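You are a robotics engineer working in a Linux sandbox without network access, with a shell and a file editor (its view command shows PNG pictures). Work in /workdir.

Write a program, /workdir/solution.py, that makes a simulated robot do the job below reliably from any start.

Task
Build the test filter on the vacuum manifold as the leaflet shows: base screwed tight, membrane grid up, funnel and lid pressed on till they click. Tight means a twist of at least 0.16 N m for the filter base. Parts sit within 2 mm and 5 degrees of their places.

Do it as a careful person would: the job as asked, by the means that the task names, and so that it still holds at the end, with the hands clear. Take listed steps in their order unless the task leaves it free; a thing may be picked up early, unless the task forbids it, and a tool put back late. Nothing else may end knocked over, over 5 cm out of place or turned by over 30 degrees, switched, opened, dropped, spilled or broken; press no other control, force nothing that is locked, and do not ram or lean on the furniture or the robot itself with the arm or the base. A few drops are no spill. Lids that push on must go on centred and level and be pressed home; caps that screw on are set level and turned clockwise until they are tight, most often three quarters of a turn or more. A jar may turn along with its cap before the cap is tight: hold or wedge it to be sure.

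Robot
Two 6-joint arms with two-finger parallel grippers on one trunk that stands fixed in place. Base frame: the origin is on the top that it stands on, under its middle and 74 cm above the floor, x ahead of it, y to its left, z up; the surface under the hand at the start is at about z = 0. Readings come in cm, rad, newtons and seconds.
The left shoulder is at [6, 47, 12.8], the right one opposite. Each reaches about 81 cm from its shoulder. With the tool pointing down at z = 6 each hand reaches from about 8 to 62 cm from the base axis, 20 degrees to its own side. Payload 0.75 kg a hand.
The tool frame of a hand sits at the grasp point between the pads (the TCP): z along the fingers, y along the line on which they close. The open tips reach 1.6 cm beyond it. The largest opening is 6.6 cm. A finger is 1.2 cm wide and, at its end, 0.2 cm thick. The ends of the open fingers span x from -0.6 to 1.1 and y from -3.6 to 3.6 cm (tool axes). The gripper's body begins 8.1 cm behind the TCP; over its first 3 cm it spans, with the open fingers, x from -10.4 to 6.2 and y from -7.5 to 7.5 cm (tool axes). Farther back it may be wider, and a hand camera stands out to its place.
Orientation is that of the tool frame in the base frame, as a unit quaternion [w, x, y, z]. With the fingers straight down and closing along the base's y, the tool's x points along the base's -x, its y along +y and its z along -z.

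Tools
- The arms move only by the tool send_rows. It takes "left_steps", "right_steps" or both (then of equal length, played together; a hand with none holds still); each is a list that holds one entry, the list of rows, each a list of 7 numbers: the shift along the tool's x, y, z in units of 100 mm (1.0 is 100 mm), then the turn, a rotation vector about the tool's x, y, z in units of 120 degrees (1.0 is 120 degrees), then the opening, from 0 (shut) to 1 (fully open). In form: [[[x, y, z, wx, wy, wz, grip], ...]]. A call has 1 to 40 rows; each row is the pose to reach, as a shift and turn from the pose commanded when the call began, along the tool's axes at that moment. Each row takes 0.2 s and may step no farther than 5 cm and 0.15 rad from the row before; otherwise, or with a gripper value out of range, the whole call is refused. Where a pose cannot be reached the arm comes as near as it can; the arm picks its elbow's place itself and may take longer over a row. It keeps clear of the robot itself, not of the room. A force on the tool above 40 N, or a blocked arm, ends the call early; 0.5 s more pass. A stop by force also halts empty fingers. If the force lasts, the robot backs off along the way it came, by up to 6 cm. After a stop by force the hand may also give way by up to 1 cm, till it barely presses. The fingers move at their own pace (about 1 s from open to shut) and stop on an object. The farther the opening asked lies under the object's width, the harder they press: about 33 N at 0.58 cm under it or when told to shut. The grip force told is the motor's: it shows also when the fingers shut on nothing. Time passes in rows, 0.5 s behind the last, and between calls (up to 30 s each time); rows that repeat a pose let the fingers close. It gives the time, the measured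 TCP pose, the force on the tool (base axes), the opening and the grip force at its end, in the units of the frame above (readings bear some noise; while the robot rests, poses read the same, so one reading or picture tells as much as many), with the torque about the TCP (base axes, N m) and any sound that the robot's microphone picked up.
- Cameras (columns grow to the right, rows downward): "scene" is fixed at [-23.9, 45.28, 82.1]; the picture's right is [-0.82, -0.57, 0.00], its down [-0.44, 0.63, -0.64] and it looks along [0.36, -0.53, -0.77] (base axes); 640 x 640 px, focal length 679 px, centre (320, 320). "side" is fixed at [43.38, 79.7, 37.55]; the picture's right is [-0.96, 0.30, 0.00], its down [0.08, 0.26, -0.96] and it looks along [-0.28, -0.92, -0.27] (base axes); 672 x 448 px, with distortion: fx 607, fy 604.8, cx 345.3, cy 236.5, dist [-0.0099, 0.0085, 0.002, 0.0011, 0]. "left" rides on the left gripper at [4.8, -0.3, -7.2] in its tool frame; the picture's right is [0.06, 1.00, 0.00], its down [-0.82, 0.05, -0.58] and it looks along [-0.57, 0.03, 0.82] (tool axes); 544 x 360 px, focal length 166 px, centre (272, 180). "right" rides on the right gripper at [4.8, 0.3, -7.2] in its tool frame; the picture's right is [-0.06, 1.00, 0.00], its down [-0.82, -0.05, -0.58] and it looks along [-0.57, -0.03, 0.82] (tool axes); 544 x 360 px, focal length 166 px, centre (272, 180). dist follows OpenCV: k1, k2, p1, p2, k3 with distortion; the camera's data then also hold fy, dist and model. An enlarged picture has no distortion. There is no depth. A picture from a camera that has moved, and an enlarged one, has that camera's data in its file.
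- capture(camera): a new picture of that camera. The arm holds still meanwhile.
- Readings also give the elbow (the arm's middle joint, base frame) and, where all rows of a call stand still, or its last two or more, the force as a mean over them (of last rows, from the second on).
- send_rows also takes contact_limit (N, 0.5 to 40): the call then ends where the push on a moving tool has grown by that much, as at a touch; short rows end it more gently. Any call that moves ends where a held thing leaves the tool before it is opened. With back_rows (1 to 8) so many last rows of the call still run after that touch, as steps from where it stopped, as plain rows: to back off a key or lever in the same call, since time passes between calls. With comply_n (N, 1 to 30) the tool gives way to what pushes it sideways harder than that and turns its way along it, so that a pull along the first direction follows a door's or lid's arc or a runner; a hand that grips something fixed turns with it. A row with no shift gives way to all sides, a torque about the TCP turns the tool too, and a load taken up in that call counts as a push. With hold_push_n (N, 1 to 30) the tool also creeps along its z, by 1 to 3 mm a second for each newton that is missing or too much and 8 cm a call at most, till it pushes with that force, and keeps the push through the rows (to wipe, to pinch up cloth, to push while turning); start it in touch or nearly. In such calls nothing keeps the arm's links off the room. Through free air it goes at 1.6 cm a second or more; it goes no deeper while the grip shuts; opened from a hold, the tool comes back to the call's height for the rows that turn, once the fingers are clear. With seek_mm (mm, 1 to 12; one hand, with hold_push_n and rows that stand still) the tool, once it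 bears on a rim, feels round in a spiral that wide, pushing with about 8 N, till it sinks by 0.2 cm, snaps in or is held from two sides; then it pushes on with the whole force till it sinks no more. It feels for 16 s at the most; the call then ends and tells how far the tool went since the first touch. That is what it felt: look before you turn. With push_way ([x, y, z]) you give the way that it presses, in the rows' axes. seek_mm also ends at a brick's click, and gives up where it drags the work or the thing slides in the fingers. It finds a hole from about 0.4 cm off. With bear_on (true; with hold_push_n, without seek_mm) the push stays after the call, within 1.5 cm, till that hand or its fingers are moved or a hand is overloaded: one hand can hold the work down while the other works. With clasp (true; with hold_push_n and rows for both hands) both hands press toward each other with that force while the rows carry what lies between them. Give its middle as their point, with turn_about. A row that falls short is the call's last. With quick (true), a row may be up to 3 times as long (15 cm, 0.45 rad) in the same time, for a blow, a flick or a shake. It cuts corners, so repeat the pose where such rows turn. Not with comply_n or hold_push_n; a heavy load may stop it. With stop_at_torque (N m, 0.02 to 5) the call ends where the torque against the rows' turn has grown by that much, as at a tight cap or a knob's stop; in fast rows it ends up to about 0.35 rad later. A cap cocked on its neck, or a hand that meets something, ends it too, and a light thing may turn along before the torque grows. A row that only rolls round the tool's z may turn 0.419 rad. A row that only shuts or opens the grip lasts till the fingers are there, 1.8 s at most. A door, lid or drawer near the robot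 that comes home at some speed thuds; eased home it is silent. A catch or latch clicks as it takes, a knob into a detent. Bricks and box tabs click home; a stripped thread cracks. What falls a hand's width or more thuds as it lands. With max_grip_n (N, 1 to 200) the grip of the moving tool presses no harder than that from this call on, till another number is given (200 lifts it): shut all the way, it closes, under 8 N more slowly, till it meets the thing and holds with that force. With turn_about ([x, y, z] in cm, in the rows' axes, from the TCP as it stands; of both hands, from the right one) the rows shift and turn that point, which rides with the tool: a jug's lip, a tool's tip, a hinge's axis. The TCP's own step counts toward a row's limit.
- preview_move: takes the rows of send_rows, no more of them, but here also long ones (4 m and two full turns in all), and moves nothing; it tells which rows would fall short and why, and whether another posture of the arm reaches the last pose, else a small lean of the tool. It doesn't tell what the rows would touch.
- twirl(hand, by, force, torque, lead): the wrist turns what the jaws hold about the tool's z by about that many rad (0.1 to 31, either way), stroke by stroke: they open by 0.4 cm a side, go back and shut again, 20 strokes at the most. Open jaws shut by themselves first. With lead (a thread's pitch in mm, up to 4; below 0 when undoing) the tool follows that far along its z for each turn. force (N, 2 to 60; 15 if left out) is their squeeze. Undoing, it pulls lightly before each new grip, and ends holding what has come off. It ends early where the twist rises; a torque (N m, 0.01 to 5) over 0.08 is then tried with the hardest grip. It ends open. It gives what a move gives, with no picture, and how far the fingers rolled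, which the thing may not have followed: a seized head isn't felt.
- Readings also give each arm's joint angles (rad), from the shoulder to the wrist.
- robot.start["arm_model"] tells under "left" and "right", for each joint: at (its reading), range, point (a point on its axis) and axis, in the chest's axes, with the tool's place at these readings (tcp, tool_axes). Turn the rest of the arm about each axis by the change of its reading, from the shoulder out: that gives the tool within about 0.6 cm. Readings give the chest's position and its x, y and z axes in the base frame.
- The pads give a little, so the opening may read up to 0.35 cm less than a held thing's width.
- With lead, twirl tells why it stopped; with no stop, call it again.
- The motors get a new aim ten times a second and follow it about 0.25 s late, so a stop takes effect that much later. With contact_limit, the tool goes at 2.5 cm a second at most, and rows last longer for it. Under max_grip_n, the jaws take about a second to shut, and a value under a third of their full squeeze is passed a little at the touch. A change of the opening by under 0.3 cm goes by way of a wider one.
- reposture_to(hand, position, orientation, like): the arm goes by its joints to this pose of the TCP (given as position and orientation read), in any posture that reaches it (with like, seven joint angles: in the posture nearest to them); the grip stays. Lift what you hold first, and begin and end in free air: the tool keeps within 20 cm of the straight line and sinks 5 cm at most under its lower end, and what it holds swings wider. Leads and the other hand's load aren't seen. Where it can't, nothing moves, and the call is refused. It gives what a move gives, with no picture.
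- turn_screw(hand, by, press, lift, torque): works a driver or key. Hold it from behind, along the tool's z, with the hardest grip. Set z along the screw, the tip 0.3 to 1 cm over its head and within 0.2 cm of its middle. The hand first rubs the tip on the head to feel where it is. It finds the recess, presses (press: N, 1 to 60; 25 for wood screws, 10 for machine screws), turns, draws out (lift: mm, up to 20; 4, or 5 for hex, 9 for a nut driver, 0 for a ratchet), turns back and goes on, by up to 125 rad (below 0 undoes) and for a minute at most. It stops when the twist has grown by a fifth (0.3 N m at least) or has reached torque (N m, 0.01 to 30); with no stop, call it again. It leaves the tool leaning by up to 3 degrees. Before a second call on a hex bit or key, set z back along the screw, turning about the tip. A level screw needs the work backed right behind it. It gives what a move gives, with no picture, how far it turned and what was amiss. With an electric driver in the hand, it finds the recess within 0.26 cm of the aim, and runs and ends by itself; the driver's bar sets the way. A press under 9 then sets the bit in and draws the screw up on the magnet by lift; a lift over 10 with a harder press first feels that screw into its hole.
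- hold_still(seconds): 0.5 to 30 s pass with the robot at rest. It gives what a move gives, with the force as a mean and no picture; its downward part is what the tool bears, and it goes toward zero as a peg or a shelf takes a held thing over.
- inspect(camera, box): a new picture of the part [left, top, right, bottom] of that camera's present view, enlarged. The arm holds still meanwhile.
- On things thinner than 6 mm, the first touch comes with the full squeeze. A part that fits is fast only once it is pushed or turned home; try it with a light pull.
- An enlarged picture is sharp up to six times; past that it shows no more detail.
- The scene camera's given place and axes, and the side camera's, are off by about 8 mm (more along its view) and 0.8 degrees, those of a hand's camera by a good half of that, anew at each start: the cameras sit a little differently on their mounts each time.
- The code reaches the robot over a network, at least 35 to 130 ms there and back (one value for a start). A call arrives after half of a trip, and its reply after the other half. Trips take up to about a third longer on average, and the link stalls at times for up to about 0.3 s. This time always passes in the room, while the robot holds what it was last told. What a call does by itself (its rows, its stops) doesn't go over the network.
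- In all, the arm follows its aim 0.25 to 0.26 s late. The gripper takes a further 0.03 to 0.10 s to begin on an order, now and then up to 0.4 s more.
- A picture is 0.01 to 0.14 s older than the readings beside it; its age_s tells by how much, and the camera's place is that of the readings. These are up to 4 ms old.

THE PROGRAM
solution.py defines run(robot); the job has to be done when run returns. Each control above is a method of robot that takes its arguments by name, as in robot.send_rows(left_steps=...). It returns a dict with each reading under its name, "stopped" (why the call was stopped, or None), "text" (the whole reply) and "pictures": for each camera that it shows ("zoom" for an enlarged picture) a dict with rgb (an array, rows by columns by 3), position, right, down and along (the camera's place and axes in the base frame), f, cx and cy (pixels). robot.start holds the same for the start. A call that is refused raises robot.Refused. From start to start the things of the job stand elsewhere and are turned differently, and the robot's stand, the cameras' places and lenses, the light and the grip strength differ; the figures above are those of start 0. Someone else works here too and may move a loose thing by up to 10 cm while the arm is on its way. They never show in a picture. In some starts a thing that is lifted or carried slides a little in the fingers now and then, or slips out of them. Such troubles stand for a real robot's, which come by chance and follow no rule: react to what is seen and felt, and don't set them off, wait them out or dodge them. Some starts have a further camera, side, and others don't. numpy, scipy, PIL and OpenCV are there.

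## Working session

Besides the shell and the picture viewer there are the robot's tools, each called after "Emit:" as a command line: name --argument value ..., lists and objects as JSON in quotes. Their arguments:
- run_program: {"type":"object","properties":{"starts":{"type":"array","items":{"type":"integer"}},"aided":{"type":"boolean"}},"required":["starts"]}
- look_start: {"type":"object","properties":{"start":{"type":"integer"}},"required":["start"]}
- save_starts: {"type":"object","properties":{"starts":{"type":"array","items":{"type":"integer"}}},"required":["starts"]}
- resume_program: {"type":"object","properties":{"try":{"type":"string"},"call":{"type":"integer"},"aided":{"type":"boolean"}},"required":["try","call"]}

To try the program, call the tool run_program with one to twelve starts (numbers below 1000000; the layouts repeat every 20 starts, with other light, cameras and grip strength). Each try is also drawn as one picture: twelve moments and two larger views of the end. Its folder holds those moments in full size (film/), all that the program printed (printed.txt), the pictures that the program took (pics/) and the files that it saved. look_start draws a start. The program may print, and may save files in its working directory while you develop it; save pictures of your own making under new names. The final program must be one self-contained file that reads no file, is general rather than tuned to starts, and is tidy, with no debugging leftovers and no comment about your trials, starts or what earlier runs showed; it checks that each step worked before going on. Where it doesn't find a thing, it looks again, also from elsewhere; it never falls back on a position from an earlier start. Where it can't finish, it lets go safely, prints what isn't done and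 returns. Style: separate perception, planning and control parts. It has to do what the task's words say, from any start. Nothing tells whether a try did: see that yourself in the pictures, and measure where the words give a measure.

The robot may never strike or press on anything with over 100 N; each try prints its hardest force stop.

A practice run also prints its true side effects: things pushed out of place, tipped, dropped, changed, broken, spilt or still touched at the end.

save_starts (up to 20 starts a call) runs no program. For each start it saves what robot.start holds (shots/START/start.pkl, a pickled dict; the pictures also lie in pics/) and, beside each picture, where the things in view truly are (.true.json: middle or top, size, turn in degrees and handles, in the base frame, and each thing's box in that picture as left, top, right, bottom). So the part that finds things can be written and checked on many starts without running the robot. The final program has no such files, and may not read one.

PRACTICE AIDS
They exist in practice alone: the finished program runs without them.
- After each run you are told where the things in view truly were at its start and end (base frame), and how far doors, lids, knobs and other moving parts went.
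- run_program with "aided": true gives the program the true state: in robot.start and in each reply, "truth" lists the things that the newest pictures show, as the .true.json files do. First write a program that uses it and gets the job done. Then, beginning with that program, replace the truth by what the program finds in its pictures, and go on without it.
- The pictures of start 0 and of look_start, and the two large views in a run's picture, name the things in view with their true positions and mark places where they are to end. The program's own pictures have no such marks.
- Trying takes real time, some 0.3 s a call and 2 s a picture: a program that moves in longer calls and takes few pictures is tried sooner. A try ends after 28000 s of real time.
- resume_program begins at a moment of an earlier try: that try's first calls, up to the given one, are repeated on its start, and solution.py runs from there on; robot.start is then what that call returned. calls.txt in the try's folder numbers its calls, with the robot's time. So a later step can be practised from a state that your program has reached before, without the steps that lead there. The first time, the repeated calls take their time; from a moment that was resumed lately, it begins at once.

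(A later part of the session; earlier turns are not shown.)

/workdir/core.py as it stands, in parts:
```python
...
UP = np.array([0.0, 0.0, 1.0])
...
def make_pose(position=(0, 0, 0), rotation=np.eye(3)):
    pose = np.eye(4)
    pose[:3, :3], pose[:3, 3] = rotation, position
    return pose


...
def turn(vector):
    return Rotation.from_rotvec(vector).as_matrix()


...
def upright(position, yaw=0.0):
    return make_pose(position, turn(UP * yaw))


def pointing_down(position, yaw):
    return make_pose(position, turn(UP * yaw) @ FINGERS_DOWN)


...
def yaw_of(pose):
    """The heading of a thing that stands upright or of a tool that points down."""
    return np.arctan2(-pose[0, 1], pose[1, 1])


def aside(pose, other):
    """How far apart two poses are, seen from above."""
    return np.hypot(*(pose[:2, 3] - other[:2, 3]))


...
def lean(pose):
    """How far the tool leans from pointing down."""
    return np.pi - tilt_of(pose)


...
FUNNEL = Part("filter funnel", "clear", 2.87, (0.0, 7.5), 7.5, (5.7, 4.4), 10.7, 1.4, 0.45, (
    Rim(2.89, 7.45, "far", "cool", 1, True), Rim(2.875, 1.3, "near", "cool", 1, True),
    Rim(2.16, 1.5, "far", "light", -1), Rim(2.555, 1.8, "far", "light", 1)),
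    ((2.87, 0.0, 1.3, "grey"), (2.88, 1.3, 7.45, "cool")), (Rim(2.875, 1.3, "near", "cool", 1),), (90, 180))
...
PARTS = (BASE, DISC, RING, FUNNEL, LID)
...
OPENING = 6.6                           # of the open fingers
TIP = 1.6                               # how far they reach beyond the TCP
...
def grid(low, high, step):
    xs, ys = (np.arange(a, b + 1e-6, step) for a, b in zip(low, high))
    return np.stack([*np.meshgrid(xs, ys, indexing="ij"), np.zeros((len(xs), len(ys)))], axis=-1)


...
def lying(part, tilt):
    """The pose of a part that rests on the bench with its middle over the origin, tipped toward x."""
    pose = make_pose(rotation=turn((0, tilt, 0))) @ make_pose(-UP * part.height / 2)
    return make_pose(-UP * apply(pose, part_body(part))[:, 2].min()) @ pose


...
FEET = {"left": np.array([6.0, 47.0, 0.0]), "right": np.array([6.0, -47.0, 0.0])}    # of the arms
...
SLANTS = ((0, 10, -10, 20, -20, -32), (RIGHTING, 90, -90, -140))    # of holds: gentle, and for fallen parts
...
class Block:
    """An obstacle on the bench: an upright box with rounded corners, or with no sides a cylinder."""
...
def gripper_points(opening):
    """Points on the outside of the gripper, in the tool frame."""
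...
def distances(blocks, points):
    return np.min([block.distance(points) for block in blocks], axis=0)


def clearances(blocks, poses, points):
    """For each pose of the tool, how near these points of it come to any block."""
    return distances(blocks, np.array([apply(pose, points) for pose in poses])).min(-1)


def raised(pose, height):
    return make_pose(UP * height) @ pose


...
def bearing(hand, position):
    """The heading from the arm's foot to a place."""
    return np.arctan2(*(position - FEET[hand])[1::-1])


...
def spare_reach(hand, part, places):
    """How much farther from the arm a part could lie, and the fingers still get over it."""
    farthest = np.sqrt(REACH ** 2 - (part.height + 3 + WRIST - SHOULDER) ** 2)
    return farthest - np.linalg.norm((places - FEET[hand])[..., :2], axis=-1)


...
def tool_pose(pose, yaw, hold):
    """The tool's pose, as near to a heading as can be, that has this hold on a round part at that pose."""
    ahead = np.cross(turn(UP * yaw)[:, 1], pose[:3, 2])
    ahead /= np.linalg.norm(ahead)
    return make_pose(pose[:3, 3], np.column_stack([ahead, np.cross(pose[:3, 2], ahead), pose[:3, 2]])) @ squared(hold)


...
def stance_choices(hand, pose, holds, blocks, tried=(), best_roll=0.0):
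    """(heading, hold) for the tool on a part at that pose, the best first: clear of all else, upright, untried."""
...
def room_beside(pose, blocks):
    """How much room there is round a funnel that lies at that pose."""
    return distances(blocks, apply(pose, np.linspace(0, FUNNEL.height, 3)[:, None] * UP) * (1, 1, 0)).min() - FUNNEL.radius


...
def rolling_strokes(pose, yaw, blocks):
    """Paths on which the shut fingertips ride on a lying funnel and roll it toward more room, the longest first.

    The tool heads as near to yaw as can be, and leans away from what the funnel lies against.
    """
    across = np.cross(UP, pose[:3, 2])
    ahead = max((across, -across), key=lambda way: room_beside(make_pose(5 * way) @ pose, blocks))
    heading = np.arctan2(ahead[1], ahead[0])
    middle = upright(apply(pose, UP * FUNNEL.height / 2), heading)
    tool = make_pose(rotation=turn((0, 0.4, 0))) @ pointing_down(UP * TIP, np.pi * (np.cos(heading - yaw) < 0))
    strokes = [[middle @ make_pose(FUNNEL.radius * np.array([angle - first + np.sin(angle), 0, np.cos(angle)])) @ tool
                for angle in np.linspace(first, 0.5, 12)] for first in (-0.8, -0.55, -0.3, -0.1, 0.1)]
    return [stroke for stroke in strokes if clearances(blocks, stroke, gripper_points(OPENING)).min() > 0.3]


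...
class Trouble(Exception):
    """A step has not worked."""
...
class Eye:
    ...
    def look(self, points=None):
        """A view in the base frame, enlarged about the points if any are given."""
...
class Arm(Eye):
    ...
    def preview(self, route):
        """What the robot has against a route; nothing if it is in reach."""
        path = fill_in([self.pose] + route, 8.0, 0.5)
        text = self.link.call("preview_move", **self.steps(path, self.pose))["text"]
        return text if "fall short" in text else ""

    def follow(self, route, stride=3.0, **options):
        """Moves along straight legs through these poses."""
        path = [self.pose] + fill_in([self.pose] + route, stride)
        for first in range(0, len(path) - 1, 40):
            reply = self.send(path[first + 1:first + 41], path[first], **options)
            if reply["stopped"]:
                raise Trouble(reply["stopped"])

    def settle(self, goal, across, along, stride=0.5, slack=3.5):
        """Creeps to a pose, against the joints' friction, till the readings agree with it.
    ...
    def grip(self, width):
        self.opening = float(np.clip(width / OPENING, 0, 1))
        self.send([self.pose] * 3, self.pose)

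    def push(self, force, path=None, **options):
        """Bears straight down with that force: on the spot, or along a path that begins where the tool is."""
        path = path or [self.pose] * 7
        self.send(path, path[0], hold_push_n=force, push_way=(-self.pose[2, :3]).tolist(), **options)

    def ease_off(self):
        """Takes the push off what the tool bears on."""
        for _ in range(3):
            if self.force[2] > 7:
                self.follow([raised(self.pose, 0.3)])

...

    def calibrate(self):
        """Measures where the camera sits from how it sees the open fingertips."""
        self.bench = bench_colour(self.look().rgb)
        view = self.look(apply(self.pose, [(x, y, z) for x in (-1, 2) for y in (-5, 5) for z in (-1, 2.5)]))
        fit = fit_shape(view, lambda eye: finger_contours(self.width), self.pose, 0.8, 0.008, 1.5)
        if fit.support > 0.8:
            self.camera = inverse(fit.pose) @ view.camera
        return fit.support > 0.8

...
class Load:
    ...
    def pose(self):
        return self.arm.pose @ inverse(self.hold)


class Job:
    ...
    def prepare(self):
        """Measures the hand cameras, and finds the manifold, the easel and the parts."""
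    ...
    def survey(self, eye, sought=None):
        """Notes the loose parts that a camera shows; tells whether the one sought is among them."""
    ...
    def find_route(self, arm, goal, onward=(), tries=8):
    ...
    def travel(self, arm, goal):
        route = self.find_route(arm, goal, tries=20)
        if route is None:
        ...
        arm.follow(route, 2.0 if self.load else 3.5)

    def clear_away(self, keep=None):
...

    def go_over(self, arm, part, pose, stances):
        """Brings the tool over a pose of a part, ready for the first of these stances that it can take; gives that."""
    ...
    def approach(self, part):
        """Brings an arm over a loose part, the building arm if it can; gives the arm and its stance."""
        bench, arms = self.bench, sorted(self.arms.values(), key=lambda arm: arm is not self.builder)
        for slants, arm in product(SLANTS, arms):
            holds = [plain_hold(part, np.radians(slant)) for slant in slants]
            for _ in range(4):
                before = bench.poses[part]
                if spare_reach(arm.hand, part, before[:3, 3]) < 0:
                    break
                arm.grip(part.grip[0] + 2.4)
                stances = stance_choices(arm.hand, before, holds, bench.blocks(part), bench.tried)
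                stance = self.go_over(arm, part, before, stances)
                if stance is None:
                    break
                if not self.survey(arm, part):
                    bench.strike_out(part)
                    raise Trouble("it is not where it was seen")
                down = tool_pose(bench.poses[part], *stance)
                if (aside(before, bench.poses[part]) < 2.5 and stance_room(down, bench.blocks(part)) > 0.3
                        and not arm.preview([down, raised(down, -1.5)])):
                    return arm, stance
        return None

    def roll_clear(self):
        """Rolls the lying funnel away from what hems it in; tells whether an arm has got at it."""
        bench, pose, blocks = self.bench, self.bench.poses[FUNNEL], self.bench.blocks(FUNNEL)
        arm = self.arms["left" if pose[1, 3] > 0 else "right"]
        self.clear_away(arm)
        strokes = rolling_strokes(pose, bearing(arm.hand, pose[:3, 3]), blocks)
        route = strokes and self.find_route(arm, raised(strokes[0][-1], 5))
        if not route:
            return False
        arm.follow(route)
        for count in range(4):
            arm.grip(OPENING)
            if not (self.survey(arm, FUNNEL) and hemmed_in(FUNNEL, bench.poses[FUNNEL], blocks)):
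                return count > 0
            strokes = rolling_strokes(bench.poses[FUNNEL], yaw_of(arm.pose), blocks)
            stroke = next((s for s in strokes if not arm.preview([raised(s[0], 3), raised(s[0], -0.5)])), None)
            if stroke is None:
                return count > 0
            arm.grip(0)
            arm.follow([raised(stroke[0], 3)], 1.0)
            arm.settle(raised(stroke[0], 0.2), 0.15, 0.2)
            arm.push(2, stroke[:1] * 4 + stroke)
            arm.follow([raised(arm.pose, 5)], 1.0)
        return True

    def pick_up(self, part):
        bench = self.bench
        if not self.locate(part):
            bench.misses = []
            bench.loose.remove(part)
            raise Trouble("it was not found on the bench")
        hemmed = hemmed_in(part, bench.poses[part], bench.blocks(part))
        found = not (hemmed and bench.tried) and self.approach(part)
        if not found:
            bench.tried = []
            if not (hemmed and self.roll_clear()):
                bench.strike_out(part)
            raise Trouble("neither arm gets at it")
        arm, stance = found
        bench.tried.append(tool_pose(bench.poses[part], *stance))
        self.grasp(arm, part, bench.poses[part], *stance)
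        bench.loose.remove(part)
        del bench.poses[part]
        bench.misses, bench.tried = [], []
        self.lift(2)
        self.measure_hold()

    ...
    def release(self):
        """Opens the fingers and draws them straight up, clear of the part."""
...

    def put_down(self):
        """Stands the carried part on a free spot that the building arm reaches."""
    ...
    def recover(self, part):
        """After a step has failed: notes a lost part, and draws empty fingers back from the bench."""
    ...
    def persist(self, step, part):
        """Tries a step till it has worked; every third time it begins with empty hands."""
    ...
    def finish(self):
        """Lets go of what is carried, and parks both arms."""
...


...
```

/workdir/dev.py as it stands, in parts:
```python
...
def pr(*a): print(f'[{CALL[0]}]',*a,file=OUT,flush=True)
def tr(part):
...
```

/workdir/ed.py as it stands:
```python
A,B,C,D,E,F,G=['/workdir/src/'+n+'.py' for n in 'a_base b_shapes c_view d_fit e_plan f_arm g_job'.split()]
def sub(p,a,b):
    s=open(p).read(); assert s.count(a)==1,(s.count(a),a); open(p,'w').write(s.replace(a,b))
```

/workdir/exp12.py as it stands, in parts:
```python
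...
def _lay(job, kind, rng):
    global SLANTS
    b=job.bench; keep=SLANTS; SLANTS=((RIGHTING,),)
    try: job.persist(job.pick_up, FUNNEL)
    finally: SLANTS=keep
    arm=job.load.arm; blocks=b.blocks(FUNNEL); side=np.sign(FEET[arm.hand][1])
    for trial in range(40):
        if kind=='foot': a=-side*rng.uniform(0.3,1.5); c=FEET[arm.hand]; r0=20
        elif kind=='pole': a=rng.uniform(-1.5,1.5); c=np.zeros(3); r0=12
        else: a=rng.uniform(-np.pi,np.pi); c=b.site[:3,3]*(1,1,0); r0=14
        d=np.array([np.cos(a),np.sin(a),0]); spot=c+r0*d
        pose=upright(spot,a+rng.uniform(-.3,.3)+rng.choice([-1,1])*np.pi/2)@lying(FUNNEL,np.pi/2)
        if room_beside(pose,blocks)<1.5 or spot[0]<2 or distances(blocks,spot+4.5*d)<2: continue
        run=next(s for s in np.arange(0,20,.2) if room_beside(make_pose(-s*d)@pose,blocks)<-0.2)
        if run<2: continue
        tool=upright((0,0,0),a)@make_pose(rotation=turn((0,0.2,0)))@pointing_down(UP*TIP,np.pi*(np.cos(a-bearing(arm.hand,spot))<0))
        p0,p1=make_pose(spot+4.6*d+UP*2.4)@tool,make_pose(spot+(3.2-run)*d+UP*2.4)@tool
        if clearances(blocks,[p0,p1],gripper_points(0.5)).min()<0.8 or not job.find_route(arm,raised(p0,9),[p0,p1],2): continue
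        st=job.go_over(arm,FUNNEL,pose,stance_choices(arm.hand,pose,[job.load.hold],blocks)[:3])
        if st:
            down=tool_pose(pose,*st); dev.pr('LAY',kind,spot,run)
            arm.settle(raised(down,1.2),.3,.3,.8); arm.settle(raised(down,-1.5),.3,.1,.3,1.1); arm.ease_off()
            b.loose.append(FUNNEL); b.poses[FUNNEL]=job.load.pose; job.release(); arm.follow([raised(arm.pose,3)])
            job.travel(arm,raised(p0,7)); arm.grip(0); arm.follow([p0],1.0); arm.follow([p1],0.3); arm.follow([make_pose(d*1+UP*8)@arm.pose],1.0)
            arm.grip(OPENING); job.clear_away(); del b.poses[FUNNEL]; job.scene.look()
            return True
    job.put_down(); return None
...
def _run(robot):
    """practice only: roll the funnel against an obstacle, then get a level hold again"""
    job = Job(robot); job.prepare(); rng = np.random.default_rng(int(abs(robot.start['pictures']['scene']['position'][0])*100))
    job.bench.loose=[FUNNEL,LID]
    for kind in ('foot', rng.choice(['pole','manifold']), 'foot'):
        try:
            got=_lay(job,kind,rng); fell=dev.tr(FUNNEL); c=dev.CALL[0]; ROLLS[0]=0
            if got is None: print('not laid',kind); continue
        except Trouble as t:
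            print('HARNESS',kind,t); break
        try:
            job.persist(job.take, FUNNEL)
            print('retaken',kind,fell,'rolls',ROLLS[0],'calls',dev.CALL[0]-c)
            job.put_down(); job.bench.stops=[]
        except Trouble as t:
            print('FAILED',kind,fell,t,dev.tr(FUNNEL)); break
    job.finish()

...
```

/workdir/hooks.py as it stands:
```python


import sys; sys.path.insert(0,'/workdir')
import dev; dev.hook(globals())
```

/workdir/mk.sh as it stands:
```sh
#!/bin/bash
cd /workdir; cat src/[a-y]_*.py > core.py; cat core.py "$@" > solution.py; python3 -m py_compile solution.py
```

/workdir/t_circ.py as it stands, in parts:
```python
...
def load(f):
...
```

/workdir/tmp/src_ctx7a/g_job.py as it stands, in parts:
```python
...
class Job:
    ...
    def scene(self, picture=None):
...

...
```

```bash
cd /workdir && sed -n '/LAY/,$p' runs/052_start320/log.txt | grep -av "^\[[0-9]*\]  *\. [lr] " | grep -av "_lid_" | cut -c1-150 | sed -n '8,100p'
```

```text
[109] seen scene True 3 {'base': [28.2, -18.5], 'ring': [15.8, -35.9], 'disc': [30.7, 22.3], 'lid': [10.1, 32.7], 'funnel': [5.1, -31.3]}
[110] over right [  5.13 -31.34   3.07] None 0 calls
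[112] preview short: row 9, 10 (row 9: the arm would meet the robot's body; short by 3.8 cm 
[113] preview short: row 11, 12 (row 11: the arm would meet the robot's body; short by 3.3 c
[114] preview short: row 8, 9 (row 8: the arm would meet the robot's body; short by 3.3 cm a
[115] preview short: row 9, 10 (row 9: the arm would meet the robot's body; short by 4.6 cm 
[115] over right [  5.13 -31.34   3.07] None 4 calls
[115] roll_clear
[120]    f029_funnel_identify sup 0.16 n 41 pos [  9.1  -32.19   0.01] d [ 0.65 -0.74  0.01] tilt [-2.8  0.9] T[9.2, -32.9] z-1.1 tilt90 yaw81.0
[121]    f030_funnel_any sup 0.85 n 146 mid [  8.47 -31.98   2.68] tilt 92 T[9.2, -32.9] z-1.1 tilt90 yaw81.0
[121] seen right True 3 {'base': [28.2, -18.5], 'ring': [15.8, -35.9], 'disc': [30.7, 22.3], 'lid': [10.1, 32.7], 'funnel': [4.8, -31.4]}
[130]    settle 6 err mm [-0.  -0.3  1.1] deg 0.3
[131] CALL  {'hold_push_n': 2}   [9.42, -26.83, 6.17] [-0.4, -7.1, 0.6] [-0.3, 0.0, 0.07] 0.01
[135]    f031_funnel_identify sup 0.11 n 20 pos [ 13.37 -14.4    1.61] d [0.02 0.25 1.61] tilt [0.4 0. ] T[11.9, -16.2] z-0.1 tilt90 yaw81.0
[136]    f032_funnel_any sup 0.96 n 165 mid [ 11.17 -15.38   3.1 ] tilt 91 T[11.9, -16.2] z-0.1 tilt90 yaw81.0
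[136] seen right True 3 {'base': [28.2, -18.5], 'ring': [15.8, -35.9], 'disc': [30.7, 22.3], 'lid': [10.1, 32.7], 'funnel': [7.5, -14.8]}
[147]    settle 8 err mm [0.5 0.1 0.5] deg 0.3
[148] CALL  {'hold_push_n': 2}   [10.13, -21.13, 5.53] [0.4, 7.1, -1.2] [-0.3, 0.06, 0.0] 0.0
[151] seen right False 1 {'base': [28.2, -18.5], 'ring': [15.8, -35.9], 'disc': [30.7, 22.3], 'lid': [10.1, 32.7], 'funnel': [7.5, -14.8]}
[151] recover
[158]    settle 6 err mm [ 0.2  0.  -2.7] deg 0.2
[160] seen right False 1 {'base': [28.2, -18.5], 'ring': [15.8, -35.9], 'disc': [30.7, 22.3], 'lid': [10.1, 32.7], 'funnel': [7.5, -14.8]}
[162]    f033_funnel_identify sup 0.06 n 12 pos [  8.78 -31.48   0.  ] d [ 0.33 -0.03  0.  ] tilt [0.3 0. ] T[9.4, -31.5] z-1.0 tilt90 yaw81.0
[163]    f034_funnel_any sup 0.93 n 172 mid [  8.99 -30.52   3.08] tilt 90 T[9.4, -31.5] z-1.0 tilt90 yaw81.0
[163] seen scene True 3 {'base': [28.2, -18.5], 'ring': [15.8, -35.9], 'disc': [30.7, 22.3], 'lid': [10.1, 32.7], 'funnel': [5.3, -29.9]}
[164] over right [  5.3  -29.91   3.1 ] None 0 calls
[167] over right [  5.3  -29.91   3.1 ] yaw -13 lean 50 2 calls
[169]    f035_funnel_identify sup 0.08 n 21 pos [ 10.49 -29.99  -0.56] d [-0.06  0.41 -0.56] tilt [ 0.  -0.4] T[9.4, -31.5] z-1.0 tilt90 yaw81.0
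[170]    f036_funnel_any sup 0.99 n 169 mid [  9.58 -30.59   2.88] tilt 90 T[9.4, -31.5] z-1.0 tilt90 yaw81.0
[170] seen right True 3 {'base': [28.2, -18.5], 'ring': [15.8, -35.9], 'disc': [30.7, 22.3], 'lid': [10.1, 32.7], 'funnel': [5.9, -29.9]}
[171] preview short: row 3 (row 3: the arm would meet the robot's body; short by 0.6 cm and 
[173] preview short: row 9 (row 9: the arm would meet the robot's body; short by 0.4 cm and 
[175] over right [  5.88 -29.95   2.86] yaw 165 lean 90 3 calls
[177]    f037_funnel_identify sup 0.12 n 28 pos [  9.42 -30.46  -1.03] d [ 0.27  0.64 -1.03] tilt [-0.1 -0.7] T[9.4, -31.5] z-1.0 tilt90 yaw81.0
[178]    f038_funnel_any sup 0.97 n 175 mid [  8.57 -30.67   3.11] tilt 91 T[9.4, -31.5] z-1.0 tilt90 yaw81.0
[178] seen right True 3 {'base': [28.2, -18.5], 'ring': [15.8, -35.9], 'disc': [30.7, 22.3], 'lid': [10.1, 32.7], 'funnel': [4.9, -30.1]}
[179] preview short: row 3 (row 3: the arm would meet the robot's body; short by 1.1 cm and 
[181] preview short: row 13 (row 13: the arm would meet the robot's body; short by 0.5 cm an
[182] preview short: row 6, 7 (row 6: the arm would meet the robot's body; short by 0.9 cm a
[183] preview short: row 12, 13 (row 12: the arm would meet the robot's body; short by 0.6 c
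[185] over right [  4.86 -30.1    3.19] yaw -11 lean 140 5 calls
[187]    f039_funnel_identify sup 0.15 n 23 pos [  5.99 -31.61   0.08] d [ 0.34 -0.51  0.08] tilt [1.  0.1] T[9.4, -31.5] z-1.0 tilt90 yaw81.0
[188]    f040_funnel_any sup 0.20 n 30 mid [  5.9  -31.72   3.93] tilt 1 T[9.4, -31.5] z-1.0 tilt90 yaw81.0
[188] seen right False 3 {'base': [28.2, -18.5], 'ring': [15.8, -35.9], 'disc': [30.7, 22.3], 'lid': [10.1, 32.7], 'funnel': [4.9, -30.1]}
[188] recover
[190]    f041_funnel_identify sup 0.10 n 21 pos [  8.48 -32.24   0.01] d [-0.32 -0.79  0.01] tilt [ 0.  -0.1] T[9.4, -31.5] z-1.0 tilt90 yaw81.0
[191]    f042_funnel_any sup 0.43 n 79 mid [  8.99 -30.52   3.08] tilt 90 T[9.4, -31.5] z-1.0 tilt90 yaw81.0
[191] seen scene False 3 {'base': [28.2, -18.5], 'ring': [15.8, -35.9], 'disc': [30.7, 22.3], 'lid': [10.1, 32.7]}
[195]    f043_funnel_identify sup 0.06 n 13 pos [  8.61 -31.93  -0.01] d [ 0.16 -0.13 -0.01] tilt [ 0.1 -0.1] T[9.4, -31.5] z-1.0 tilt90 yaw81.0
[196]    f044_funnel_any sup 0.93 n 172 mid [  9.   -30.52   3.07] tilt 90 T[9.4, -31.5] z-1.0 tilt90 yaw81.0
[196] seen scene True 3 {'base': [28.2, -18.5], 'ring': [15.8, -35.9], 'disc': [30.7, 22.3], 'lid': [10.1, 32.7], 'funnel': [5.3, -29.9]}
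[197] over right [  5.3  -29.91   3.08] None 0 calls
[200] over right [  5.3  -29.91   3.08] yaw -13 lean 50 2 calls
[202]    f045_funnel_identify sup 0.10 n 25 pos [ 10.54 -29.92  -0.55] d [-0.01  0.48 -0.55] tilt [ 0.3 -0.6] T[9.4, -31.5] z-1.0 tilt90 yaw81.0
[203]    f046_funnel_any sup 0.98 n 167 mid [  9.57 -30.57   2.85] tilt 90 T[9.4, -31.5] z-1.0 tilt90 yaw81.0
[203] seen right True 3 {'base': [28.2, -18.5], 'ring': [15.8, -35.9], 'disc': [30.7, 22.3], 'lid': [10.1, 32.7], 'funnel': [5.9, -29.9]}
[204] preview short: row 3 (row 3: the arm would meet the robot's body; short by 0.7 cm and 
[206] preview short: row 9 (row 9: the arm would meet the robot's body; short by 0.5 cm and 
[208] over right [  5.88 -29.93   2.82] yaw 165 lean 90 3 calls
[210]    f047_funnel_identify sup 0.09 n 21 pos [  9.43 -31.28  -0.02] d [ 0.28 -0.18 -0.02] tilt [-0.4 -0.3] T[9.4, -31.5] z-1.0 tilt90 yaw81.0
[211]    f048_funnel_any sup 0.96 n 172 mid [  8.57 -30.68   3.11] tilt 91 T[9.4, -31.5] z-1.0 tilt90 yaw81.0
[211] seen right True 3 {'base': [28.2, -18.5], 'ring': [15.8, -35.9], 'disc': [30.7, 22.3], 'lid': [10.1, 32.7], 'funnel': [4.9, -30.1]}
[212] preview short: row 3 (row 3: the arm would meet the robot's body; short by 1.1 cm and 
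[214] preview short: row 13 (row 13: the arm would meet the robot's body; short by 0.4 cm an
[215] preview short: row 6, 7 (row 6: the arm would meet the robot's body; short by 0.9 cm a
[216] preview short: row 12, 13 (row 12: the arm would meet the robot's body; short by 0.6 c
[218] over right [  4.87 -30.1    3.18] yaw -11 lean 140 5 calls
[219] seen right False 1 {'base': [28.2, -18.5], 'ring': [15.8, -35.9], 'disc': [30.7, 22.3], 'lid': [10.1, 32.7], 'funnel': [4.9, -30.1]}
[219] recover
[221]    f049_funnel_identify sup 0.10 n 21 pos [  8.18 -32.34   0.5 ] d [-0.62 -0.89  0.5 ] tilt [ 0.1 -0.2] T[9.4, -31.5] z-1.0 tilt90 yaw81.0
[222]    f050_funnel_any sup 0.46 n 86 mid [  8.98 -30.53   3.09] tilt 90 T[9.4, -31.5] z-1.0 tilt90 yaw81.0
[222] seen scene False 3 {'base': [28.2, -18.5], 'ring': [15.8, -35.9], 'disc': [30.7, 22.3], 'lid': [10.1, 32.7]}
[226]    f051_funnel_identify sup 0.05 n 11 pos [  8.75 -31.54   0.02] d [ 0.3  -0.09  0.02] tilt [0.2 0.1] T[9.4, -31.5] z-1.0 tilt90 yaw81.0
[227]    f052_funnel_any sup 0.92 n 171 mid [  9.   -30.52   3.06] tilt 90 T[9.4, -31.5] z-1.0 tilt90 yaw81.0
[227] seen scene True 3 {'base': [28.2, -18.5], 'ring': [15.8, -35.9], 'disc': [30.7, 22.3], 'lid': [10.1, 32.7], 'funnel': [5.3, -29.9]}
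[228] over right [  5.3  -29.91   3.08] None 0 calls
[231] over right [  5.3  -29.91   3.08] yaw -13 lean 50 2 calls
[233]    f053_funnel_identify sup 0.12 n 30 pos [ 10.54 -29.94  -0.54] d [-0.01  0.46 -0.54] tilt [ 0.1 -0.6] T[9.4, -31.5] z-1.0 tilt90 yaw81.0
[234]    f054_funnel_any sup 0.94 n 160 mid [  9.59 -30.58   2.87] tilt 90 T[9.4, -31.5] z-1.0 tilt90 yaw81.0
[234] seen right True 3 {'base': [28.2, -18.5], 'ring': [15.8, -35.9], 'disc': [30.7, 22.3], 'lid': [10.1, 32.7], 'funnel': [5.9, -29.9]}
[235] preview short: row 3 (row 3: the arm would meet the robot's body; short by 0.6 cm and 
[237] preview short: row 9 (row 9: the arm would meet the robot's body; short by 0.4 cm and 
[239] over right [  5.89 -29.93   2.84] yaw 165 lean 90 3 calls
[241]    f055_funnel_identify sup 0.11 n 27 pos [  9.41 -30.42  -0.96] d [ 0.26  0.68 -0.96] tilt [0.1 0.1] T[9.4, -31.5] z-1.0 tilt90 yaw81.0
[242]    f056_funnel_any sup 0.96 n 173 mid [  8.55 -30.67   3.1 ] tilt 91 T[9.4, -31.5] z-1.0 tilt90 yaw81.0
[242] seen right True 3 {'base': [28.2, -18.5], 'ring': [15.8, -35.9], 'disc': [30.7, 22.3], 'lid': [10.1, 32.7], 'funnel': [4.8, -30.1]}
[243] preview short: row 3 (row 3: the arm would meet the robot's body; short by 1.2 cm and 
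[245] preview short: row 13 (row 13: the arm would meet the robot's body; short by 0.4 cm an
[246] preview short: row 6, 7 (row 6: the arm would meet the robot's body; short by 0.9 cm a
[247] preview short: row 12, 13 (row 12: the arm would meet the robot's body; short by 0.6 c
[249] over right [  4.85 -30.1    3.17] yaw -11 lean 140 5 calls
[250] seen right False 1 {'base': [28.2, -18.5], 'ring': [15.8, -35.9], 'disc': [30.7, 22.3], 'lid': [10.1, 32.7], 'funnel': [4.8, -30.1]}
[250] recover
```

```bash
cd /workdir && python3 - <<'E'
from ed import *
sub(E,"for first in (-0.8, -0.55, -0.3, -0.1, 0.1)]","for first in (-0.5, -0.3, -0.1, 0.1)]")
s=open(G).read()
a=s.index("    def roll_clear(self):"); b=s.index("    def pick_up(self, part):")
s=s[:a]+'''    def roll_clear(self):
        """Rolls the lying funnel away from what hems it in; tells whether an arm has got at it."""
        bench, before, blocks = self.bench, self.bench.poses[FUNNEL], self.bench.blocks(FUNNEL)
        arm = self.arms["left" if before[1, 3] > 0 else "right"]
        self.clear_away(arm)
        strokes = rolling_strokes(before, bearing(arm.hand, before[:3, 3]), blocks)
        route = strokes and self.find_route(arm, raised(strokes[0][-1], 5))
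        if not route:
            return False
        arm.follow(route)
        for count in range(3):
            arm.grip(OPENING)
            in_place = self.survey(arm, FUNNEL) and aside(before, bench.poses[FUNNEL]) < 4.5
            strokes = rolling_strokes(bench.poses[FUNNEL], yaw_of(arm.pose), blocks) if in_place else []
            stroke = next((s for s in strokes if not arm.preview([raised(s[0], 3), raised(s[0], -0.5)])), None)
            if stroke is None:
                return count > 0
            arm.grip(0)
            arm.follow([raised(stroke[0], 3)], 1.0)
            arm.settle(raised(stroke[0], 0.2), 0.15, 0.2)
            arm.push(2, stroke[:1] * 4 + stroke)
            arm.follow([raised(arm.pose, 5)], 1.0)
        return True

'''+s[b:]
open(G,'w').write(s)
sub(G,'''                stance = self.go_over(arm, part, before, stances)
                if stance is None:
                    break
                if not self.survey(arm, part):
''','''                stance = self.go_over(arm, part, before, [s for s in stances if arm.looks_down(tool_pose(before, *s))])
                if stance is None:
                    break
                if not self.survey(arm, part):
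                    bench.tried.append(tool_pose(before, *stance))
''')
sub(F,'''    def calibrate(self):''','''    def looks_down(self, pose):
        """Whether the camera has a useful view of the bench with the tool in that pose."""
        return (pose @ self.camera)[2, 2] < -0.25

    def calibrate(self):''')
s=open('exp12.py').read()
a=s.index("    global SLANTS"); b=s.index("    arm=job.load.arm; blocks")
s=s[:a]+'''    b=job.bench; part=FUNNEL
    for k in range(3):
        job.persist(job.take, part); arm=job.load.arm
        spots=[s for s in grid((14,-26),(30,26),1.0).reshape(-1,3) if distances(job.bench.blocks(part), s) > 6 and spare_reach(arm.hand, part, s) > 10]
        spots.sort(key=lambda s:-distances(job.bench.blocks(part), s)); spot=spots[rng.integers(min(8,len(spots)))]
        p=pointing_down(spot + UP * 9.5, bearing(arm.hand, spot)+np.pi/2*rng.choice([-1,1])); job.travel(arm, raised(p,3))
        arm.follow([p @ make_pose(rotation=turn((0, -0.95, 0)))]); arm.follow([raised(arm.pose,-2.5)])
        arm.grip(OPENING); arm.follow([raised(arm.pose,6)]); arm.follow([raised(p,10)]); job.recover(part)
        for j in range(3):
            try:
                if not job.load: job.pick_up(part)
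                break
            except Trouble as t: job.recover(part)
        if job.load and lean(job.load.hold)>0.7: break
    else: raise Trouble('harness')
'''+s[b:]
s=s.replace("for kind in ('foot', rng.choice(['pole','manifold']), 'foot'):","for kind in ('foot', rng.choice(['pole','manifold'])):").replace("range(40)","range(16)")
open('exp12.py','w').write(s)
E
./mk.sh exp12.py hooks.py
```

```text
(no output)
```

Emit:
run_program --starts '[320,322,323,324,325,326,328,329]' --aided true

```text
start 320: the program ran to its end; ended at 464 s after 454 calls; force stops 0; side effects: none; picture: runs/053_start320/film.png
truly, at the start (base frame, cm): support disc middle [31.2, 22.0, 0.5], turned 89.0 degrees; membrane ring middle [16.1, -36.8, 0.5], turned -167.0 degrees; filter base middle [28.6, -19.3, 1.8], turned 140.0 degrees; filter funnel middle [28.5, 1.0, 3.8], turned 145.0 degrees; vented lid middle [10.1, 32.0, 1.3], turned 159.0 degrees; leaflet middle [51.2, -4.2, 13.3], turned -89.0 degrees
truly, at the end (base frame, cm): support disc middle [31.2, 22.0, 0.5], turned 89.0 degrees; membrane ring middle [16.1, -36.8, 0.5], turned -167.0 degrees; filter base middle [28.6, -19.3, 1.8], turned 140.0 degrees; filter funnel middle [8.2, -24.4, 3.8], turned 63.0 degrees; vented lid middle [10.1, 32.0, 1.3], turned 159.0 degrees
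filter funnel: neither arm gets at it
retaken foot T[15.7, -17.1] z-0.6 tilt90 yaw64.0 rolls 1 calls 146
not laid manifold

start 322: the program ran to its end; ended at 235 s after 250 calls; force stops 0; side effects: none; picture: runs/053_start322/film.png
truly, at the start (base frame, cm): support disc middle [20.0, 6.1, 0.5], turned 104.0 degrees; membrane ring middle [8.5, 22.5, 0.5], turned 56.0 degrees; filter base middle [17.5, 21.3, 1.8], turned 28.0 degrees; filter funnel middle [7.7, -12.4, 3.8], turned -51.0 degrees; vented lid middle [22.4, -9.0, 1.3], turned 22.0 degrees
truly, at the end (base frame, cm): support disc middle [20.0, 6.1, 0.5], turned 104.0 degrees; membrane ring middle [8.5, 22.5, 0.5], turned 56.0 degrees; filter base middle [17.5, 21.3, 1.8], turned 28.0 degrees; filter funnel middle [26.3, 15.1, 2.9], turned 123.0 degrees; vented lid middle [22.4, -9.0, 1.3], turned 22.0 degrees
HARNESS foot stopped in row 9 (left hand): the held thing left the tool; the commanded pose is now the measured one

start 323: the program ran to its end; ended at 160 s after 151 calls; force stops 1, the hardest at 40 N; side effects: none; picture: runs/053_start323/film.png
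truly, at the start (base frame, cm): support disc middle [30.8, 11.8, 0.5], turned 0.0 degrees; membrane ring middle [12.6, -25.7, 0.5], turned 63.0 degrees; filter base middle [29.6, -10.3, 1.8], turned -116.0 degrees; filter funnel middle [9.5, 32.3, 3.8], turned 40.0 degrees; vented lid middle [0.6, 20.4, 1.3], turned -17.0 degrees; leaflet middle [48.9, -1.4, 13.3], turned -89.0 degrees
truly, at the end (base frame, cm): support disc middle [30.8, 11.8, 0.5], turned 0.0 degrees; membrane ring middle [12.6, -25.7, 0.5], turned 63.0 degrees; filter base middle [29.6, -10.3, 1.8], turned -116.0 degrees; filter funnel middle [19.1, 40.3, 2.9], turned -12.0 degrees; vented lid middle [0.6, 20.4, 1.3], turned -17.0 degrees
HARNESS foot stopped in row 34 (left hand): the force on the tool passed its limit at 40 N (the readings are from after the stop); the commanded pose is now the measured one

start 324: the program ran to its end; ended at 352 s after 1207 calls; force stops 0; side effects: none; picture: runs/053_start324/film.png
truly, at the start (base frame, cm): support disc middle [24.1, 39.6, 0.5], turned -73.0 degrees; membrane ring middle [5.7, -9.3, 0.5], turned 128.0 degrees; filter base middle [20.1, -17.1, 1.8], turned -146.0 degrees; filter funnel middle [9.1, 12.6, 3.8], turned 50.0 degrees; vented lid middle [16.2, 28.8, 1.3], turned 50.0 degrees; leaflet middle [41.8, -1.8, 13.3], turned -88.0 degrees
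truly, at the end (base frame, cm): support disc middle [24.1, 39.6, 0.5], turned -73.0 degrees; membrane ring middle [5.7, -9.3, 0.5], turned 128.0 degrees; filter base middle [20.1, -17.1, 1.8], turned -146.0 degrees; filter funnel middle [28.6, 28.9, 2.9], turned 125.0 degrees; vented lid middle [16.2, 28.8, 1.3], turned 50.0 degrees
not laid foot
filter funnel: it is not where it was seen
not laid pole

start 325: the program ran to its end; ended at 216 s after 236 calls; force stops 1, the hardest at 40 N; side effects: test funnel is still touched; picture: runs/053_start325/film.png
truly, at the start (base frame, cm): support disc middle [1.5, 8.7, 0.5], turned -96.0 degrees; membrane ring middle [25.8, -7.9, 0.5], turned -130.0 degrees; filter base middle [15.4, -15.4, 1.8], turned 73.0 degrees; filter funnel middle [3.7, -11.6, 3.8], turned -136.0 degrees; vented lid middle [24.7, 19.9, 1.3], turned 10.0 degrees; leaflet middle [47.2, -3.9, 13.3], turned -96.0 degrees
truly, at the end (base frame, cm): support disc middle [1.5, 8.7, 0.5], turned -96.0 degrees; membrane ring middle [25.8, -7.9, 0.5], turned -130.0 degrees; filter base middle [15.4, -15.4, 1.8], turned 73.0 degrees; filter funnel middle [15.8, 36.9, 2.9], turned -50.0 degrees; vented lid middle [24.7, 19.9, 1.3], turned 10.0 degrees
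HARNESS foot stopped in row 34 (left hand): the force on the tool passed its limit at 40 N (the readings are from after the stop); the commanded pose is now the measured one

start 326: the program ran to its end; ended at 246 s after 273 calls; force stops 1, the hardest at 40 N; side effects: none; picture: runs/053_start326/film.png
truly, at the start (base frame, cm): support disc middle [7.4, 10.0, 0.5], turned -177.0 degrees; membrane ring middle [11.3, -23.1, 0.5], turned -93.0 degrees; filter base middle [10.8, -7.4, 1.8], turned 85.0 degrees; filter funnel middle [15.4, 16.0, 3.8], turned -48.0 degrees; vented lid middle [35.7, 10.1, 1.3], turned 85.0 degrees; leaflet middle [43.6, -18.9, 13.3], turned -91.0 degrees
truly, at the end (base frame, cm): support disc middle [7.4, 10.0, 0.5], turned -177.0 degrees; membrane ring middle [11.3, -23.1, 0.5], turned -93.0 degrees; filter base middle [10.8, -7.4, 1.8], turned 85.0 degrees; filter funnel middle [17.7, -36.5, 2.9], turned 45.0 degrees; vented lid middle [35.7, 10.1, 1.3], turned 85.0 degrees; leaflet middle [43.6, -18.9, 13.3], turned -91.0 degrees
HARNESS foot stopped in row 34 (right hand): the force on the tool passed its limit at 40 N (the readings are from after the stop); the commanded pose is now the measured one

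start 328: the program ran to its end; ended at 111 s after 137 calls; force stops 0; side effects: test funnel is still touched; picture: runs/053_start328/film.png
truly, at the start (base frame, cm): support disc middle [7.1, -10.0, 0.5], turned 51.0 degrees; membrane ring middle [18.5, -21.1, 0.5], turned 75.0 degrees; filter base middle [29.5, -31.5, 1.8], turned -149.0 degrees; filter funnel middle [22.0, 22.3, 3.8], turned 17.0 degrees; vented lid middle [9.5, 14.9, 1.3], turned -28.0 degrees; leaflet middle [39.1, 2.0, 13.3], turned -88.0 degrees
truly, at the end (base frame, cm): support disc middle [7.1, -10.0, 0.5], turned 51.0 degrees; membrane ring middle [18.5, -21.1, 0.5], turned 75.0 degrees; filter base middle [29.5, -31.5, 1.8], turned -149.0 degrees; filter funnel middle [7.7, 6.6, 5.3], turned -22.0 degrees; vented lid middle [9.5, 14.9, 1.3], turned -28.0 degrees; leaflet middle [39.1, 2.0, 13.3], turned -88.0 degrees
CRASH ValueError('high <= 0')

start 329: the program ran to its end; ended at 56 s after 72 calls; force stops 0; side effects: test funnel is still touched; picture: runs/053_start329/film.png
truly, at the start (base frame, cm): support disc middle [9.4, -5.5, 0.5], turned -36.0 degrees; membrane ring middle [10.2, -17.2, 0.5], turned 62.0 degrees; filter base middle [2.4, -29.6, 1.8], turned -68.0 degrees; filter funnel middle [16.0, 29.9, 3.8], turned 58.0 degrees; vented lid middle [9.9, 5.3, 1.3], turned -101.0 degrees; leaflet middle [42.8, -15.9, 13.3], turned -90.0 degrees
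truly, at the end (base frame, cm): support disc middle [9.4, -5.5, 0.5], turned -36.0 degrees; membrane ring middle [10.2, -17.2, 0.5], turned 62.0 degrees; filter base middle [2.4, -29.6, 1.8], turned -68.0 degrees; filter funnel middle [16.2, 29.7, 4.0], turned 54.0 degrees; vented lid middle [9.9, 5.3, 1.3], turned -101.0 degrees; leaflet middle [42.8, -15.9, 13.3], turned -90.0 degrees
filter funnel: there is no room to put it down
filter funnel: there is no room to put it down
filter funnel: there is no room to put it down
filter funnel: there is no room to put it down
filter funnel: there is no room to put it down
filter funnel: there is no room to put it down
filter funnel: there is no room to put it down
filter funnel: there is no room to put it down
filter funnel: there is no room to put it down
HARNESS foot the filter funnel could not be fitted
CRASH Trouble('there is no room to put it down')
```

```bash
cd /workdir && cp final_v3.py solution.py
```

```text
(no output)
```

```bash
cd /workdir && ./mk.sh && cp final_v3.py solution.py && python3 - <<'E'
import json,cv2,numpy as np
im=cv2.imread('start0/pics/000_scene.png'); j=json.load(open('start0/pics/000_scene.json')); print({k:v for k,v in j.items() if k in('f','cx','cy','position')})
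R=np.array([j['right'],j['down'],j['along']]); p=np.array(j['position']); f=j['f']
out=[]
for z in(0,2):
    xs=np.arange(-12,24,.06); ys=np.arange(-29,-65,-.06)
    X,Y=np.meshgrid(xs,ys); P=(np.dstack([X,Y,0*X+z])-p)@R.T
    u=(j['cx']-.5+f*P[...,0]/P[...,2]).astype('f'); v=(j['cy']-.5+f*P[...,1]/P[...,2]).astype('f')
    o=cv2.remap(im,u,v,cv2.INTER_CUBIC); o=np.clip((o/255.)**.55*255,0,255).astype('u1').copy()
    for r,c in((9,(0,0,255)),(11,(0,255,255)),(13,(255,0,0))): cv2.circle(o,(300,300),int(r/.06),c,1)
    out.append(o)
cv2.imwrite('tmp/foot.png',np.hstack(out))
E
```

```text
{'position': [-23.9, 45.28, 82.1], 'f': 679.4, 'cx': 320.0, 'cy': 320.0}
```

View /workdir/tmp/foot.png

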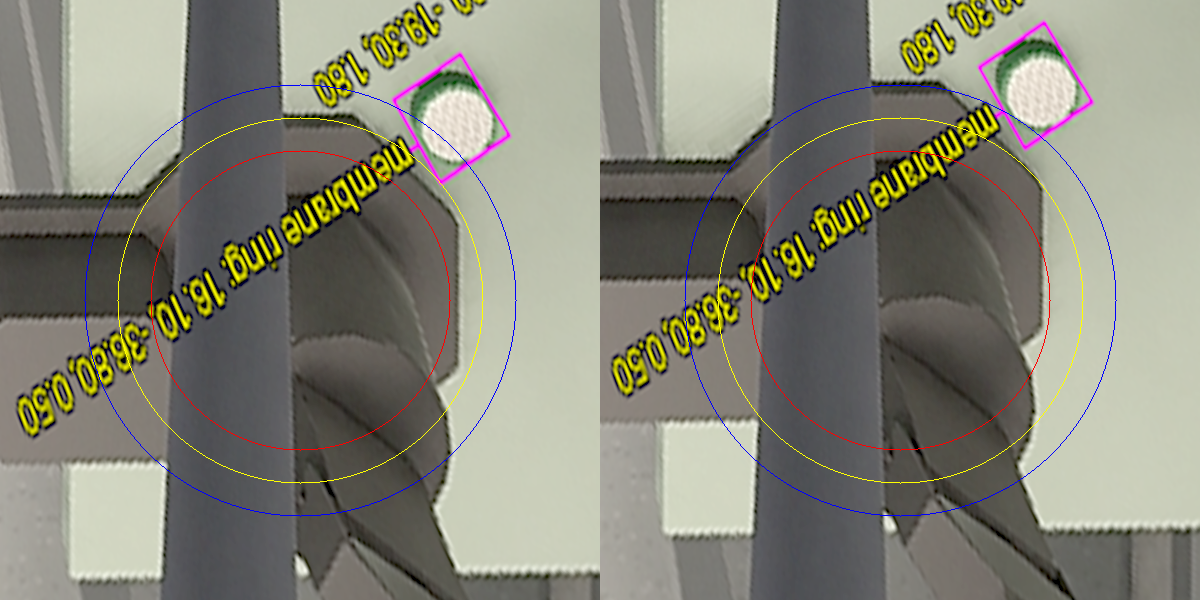

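```bash
cd /workdir && cat > exp12.py <<'E'

import sys; sys.path.insert(0,"/workdir")
import dev
def _topple(job,rng):
    part=FUNNEL
    for k in range(3):
        job.persist(job.take, part); arm=job.load.arm
        spots=[s for s in grid((14,-28),(30,28),1.0).reshape(-1,3) if spare_reach(arm.hand, part, s) > 10]
        spots.sort(key=lambda s:-distances(job.bench.blocks(part), s)); spot=spots[rng.integers(8)]
        p=pointing_down(spot + UP * 9.5, bearing(arm.hand, spot)+np.pi/2*rng.choice([-1,1])); job.travel(arm, raised(p,3))
        arm.follow([p @ make_pose(rotation=turn((0, -0.95, 0)))]); arm.follow([raised(arm.pose,-2.5)])
        arm.grip(OPENING); arm.follow([raised(arm.pose,6)]); arm.follow([raised(p,10)]); job.recover(part)
        for j in range(3):
            try:
                if not job.load: job.pick_up(part)
                break
            except Trouble as t: print('(toppled)',t); job.recover(part)
        if job.load and lean(job.load.hold)>0.7: return
    raise Trouble('harness')
def _lay(job, kind, rng):
    b=job.bench; _topple(job,rng)
    arm=job.load.arm; blocks=b.blocks(FUNNEL)+[Block(upright(f),11.0,2.0) for f in FEET.values()]; side=np.sign(FEET[arm.hand][1]); n=0
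    for trial in range(300):
        if kind=='foot': a=-side*rng.uniform(0.3,1.5); c=FEET[arm.hand]; r0=20
        elif kind=='pole': a=side*rng.uniform(0,1.5); c=np.zeros(3); r0=12
        else: a=rng.uniform(-np.pi,np.pi); c=b.site[:3,3]*(1,1,0); r0=rng.uniform(11,15)
        d=np.array([np.cos(a),np.sin(a),0]); spot=c+r0*d
        pose=upright(spot,a+rng.uniform(-.3,.3)+rng.choice([-1,1])*np.pi/2)@lying(FUNNEL,np.pi/2)
        if room_beside(pose,blocks)<1.5 or spot[0]<2 or distances(blocks,spot+4.5*d)<2 or spare_reach(arm.hand,FUNNEL,spot+5*d)<4: continue
        run=next(s for s in np.arange(0,30,.2) if room_beside(make_pose(-s*d)@pose,blocks)<0)
        if run<2 or run>8: continue
        tool=upright((0,0,0),a)@make_pose(rotation=turn((0,0.2,0)))@pointing_down(UP*TIP,np.pi*(np.cos(a-bearing(arm.hand,spot))<0))
        p0,p1=make_pose(spot+4.8*d+UP*2.4)@tool,make_pose(spot+(3.6-run)*d+UP*2.4)@tool
        if clearances(blocks,[p0,p1],gripper_points(0.5)).min()<0.8: continue
        stances=stance_choices(arm.hand,pose,[job.load.hold],blocks)[:2]
        if not stances: continue
        n+=1
        if n>8: break
        if not job.find_route(arm,raised(p0,12),[p0,p1],2): continue
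        st=job.go_over(arm,FUNNEL,pose,stances)
        if st:
            down=tool_pose(pose,*st); dev.pr('LAY',kind,spot,run)
            arm.settle(raised(down,1.2),.3,.3,.8); arm.settle(raised(down,-1.5),.3,.1,.3,1.1); arm.ease_off()
            b.loose.append(FUNNEL); b.poses[FUNNEL]=job.load.pose; job.release(); arm.follow([raised(arm.pose,3)])
            job.travel(arm,raised(p0,7)); arm.grip(0); arm.follow([p0],1.0)
            try: arm.follow([p1],0.25,contact_limit=18)
            except Trouble: pass
            arm.follow([make_pose(d*1+UP*8)@arm.pose],1.0)
            arm.grip(OPENING); job.clear_away(); del b.poses[FUNNEL]; job.scene.look()
            return True
    job.put_down(); return None
_roll=Job.roll_clear; ROLLS=[0]
def _r(self):
    ROLLS[0]+=1; return _roll(self)
Job.roll_clear=_r
def _run(robot):
    """practice only: roll the funnel against an obstacle, then get a level hold again"""
    job = Job(robot); job.prepare(); rng = np.random.default_rng(int(abs(robot.start['pictures']['scene']['position'][0])*100))
    for part in PARTS[:3]:
        job.persist(job.install,part); job.bench.built.append(part); job.bench.stops=[]
    for kind in ('foot', rng.choice(['pole','manifold']), 'foot'):
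        try:
            got=_lay(job,kind,rng); fell=dev.tr(FUNNEL); c=dev.CALL[0]; ROLLS[0]=0
            if got is None: print('not laid',kind); continue
        except Trouble as t:
            print('HARNESS',kind,t); job.recover(FUNNEL); continue
        try:
            job.persist(job.take, FUNNEL)
            print('retaken',kind,fell,'rolls',ROLLS[0],'calls',dev.CALL[0]-c); job.bench.stops=[]
        except Trouble as t:
            print('FAILED',kind,fell,t,dev.tr(FUNNEL)); break
    job.finish()

def run(robot):
    try: _run(robot)
    except Exception as e: print('CRASH',repr(e)); import traceback; traceback.print_exc(file=dev.OUT)
E
./mk.sh exp12.py hooks.py
```

```text
(no output)
```

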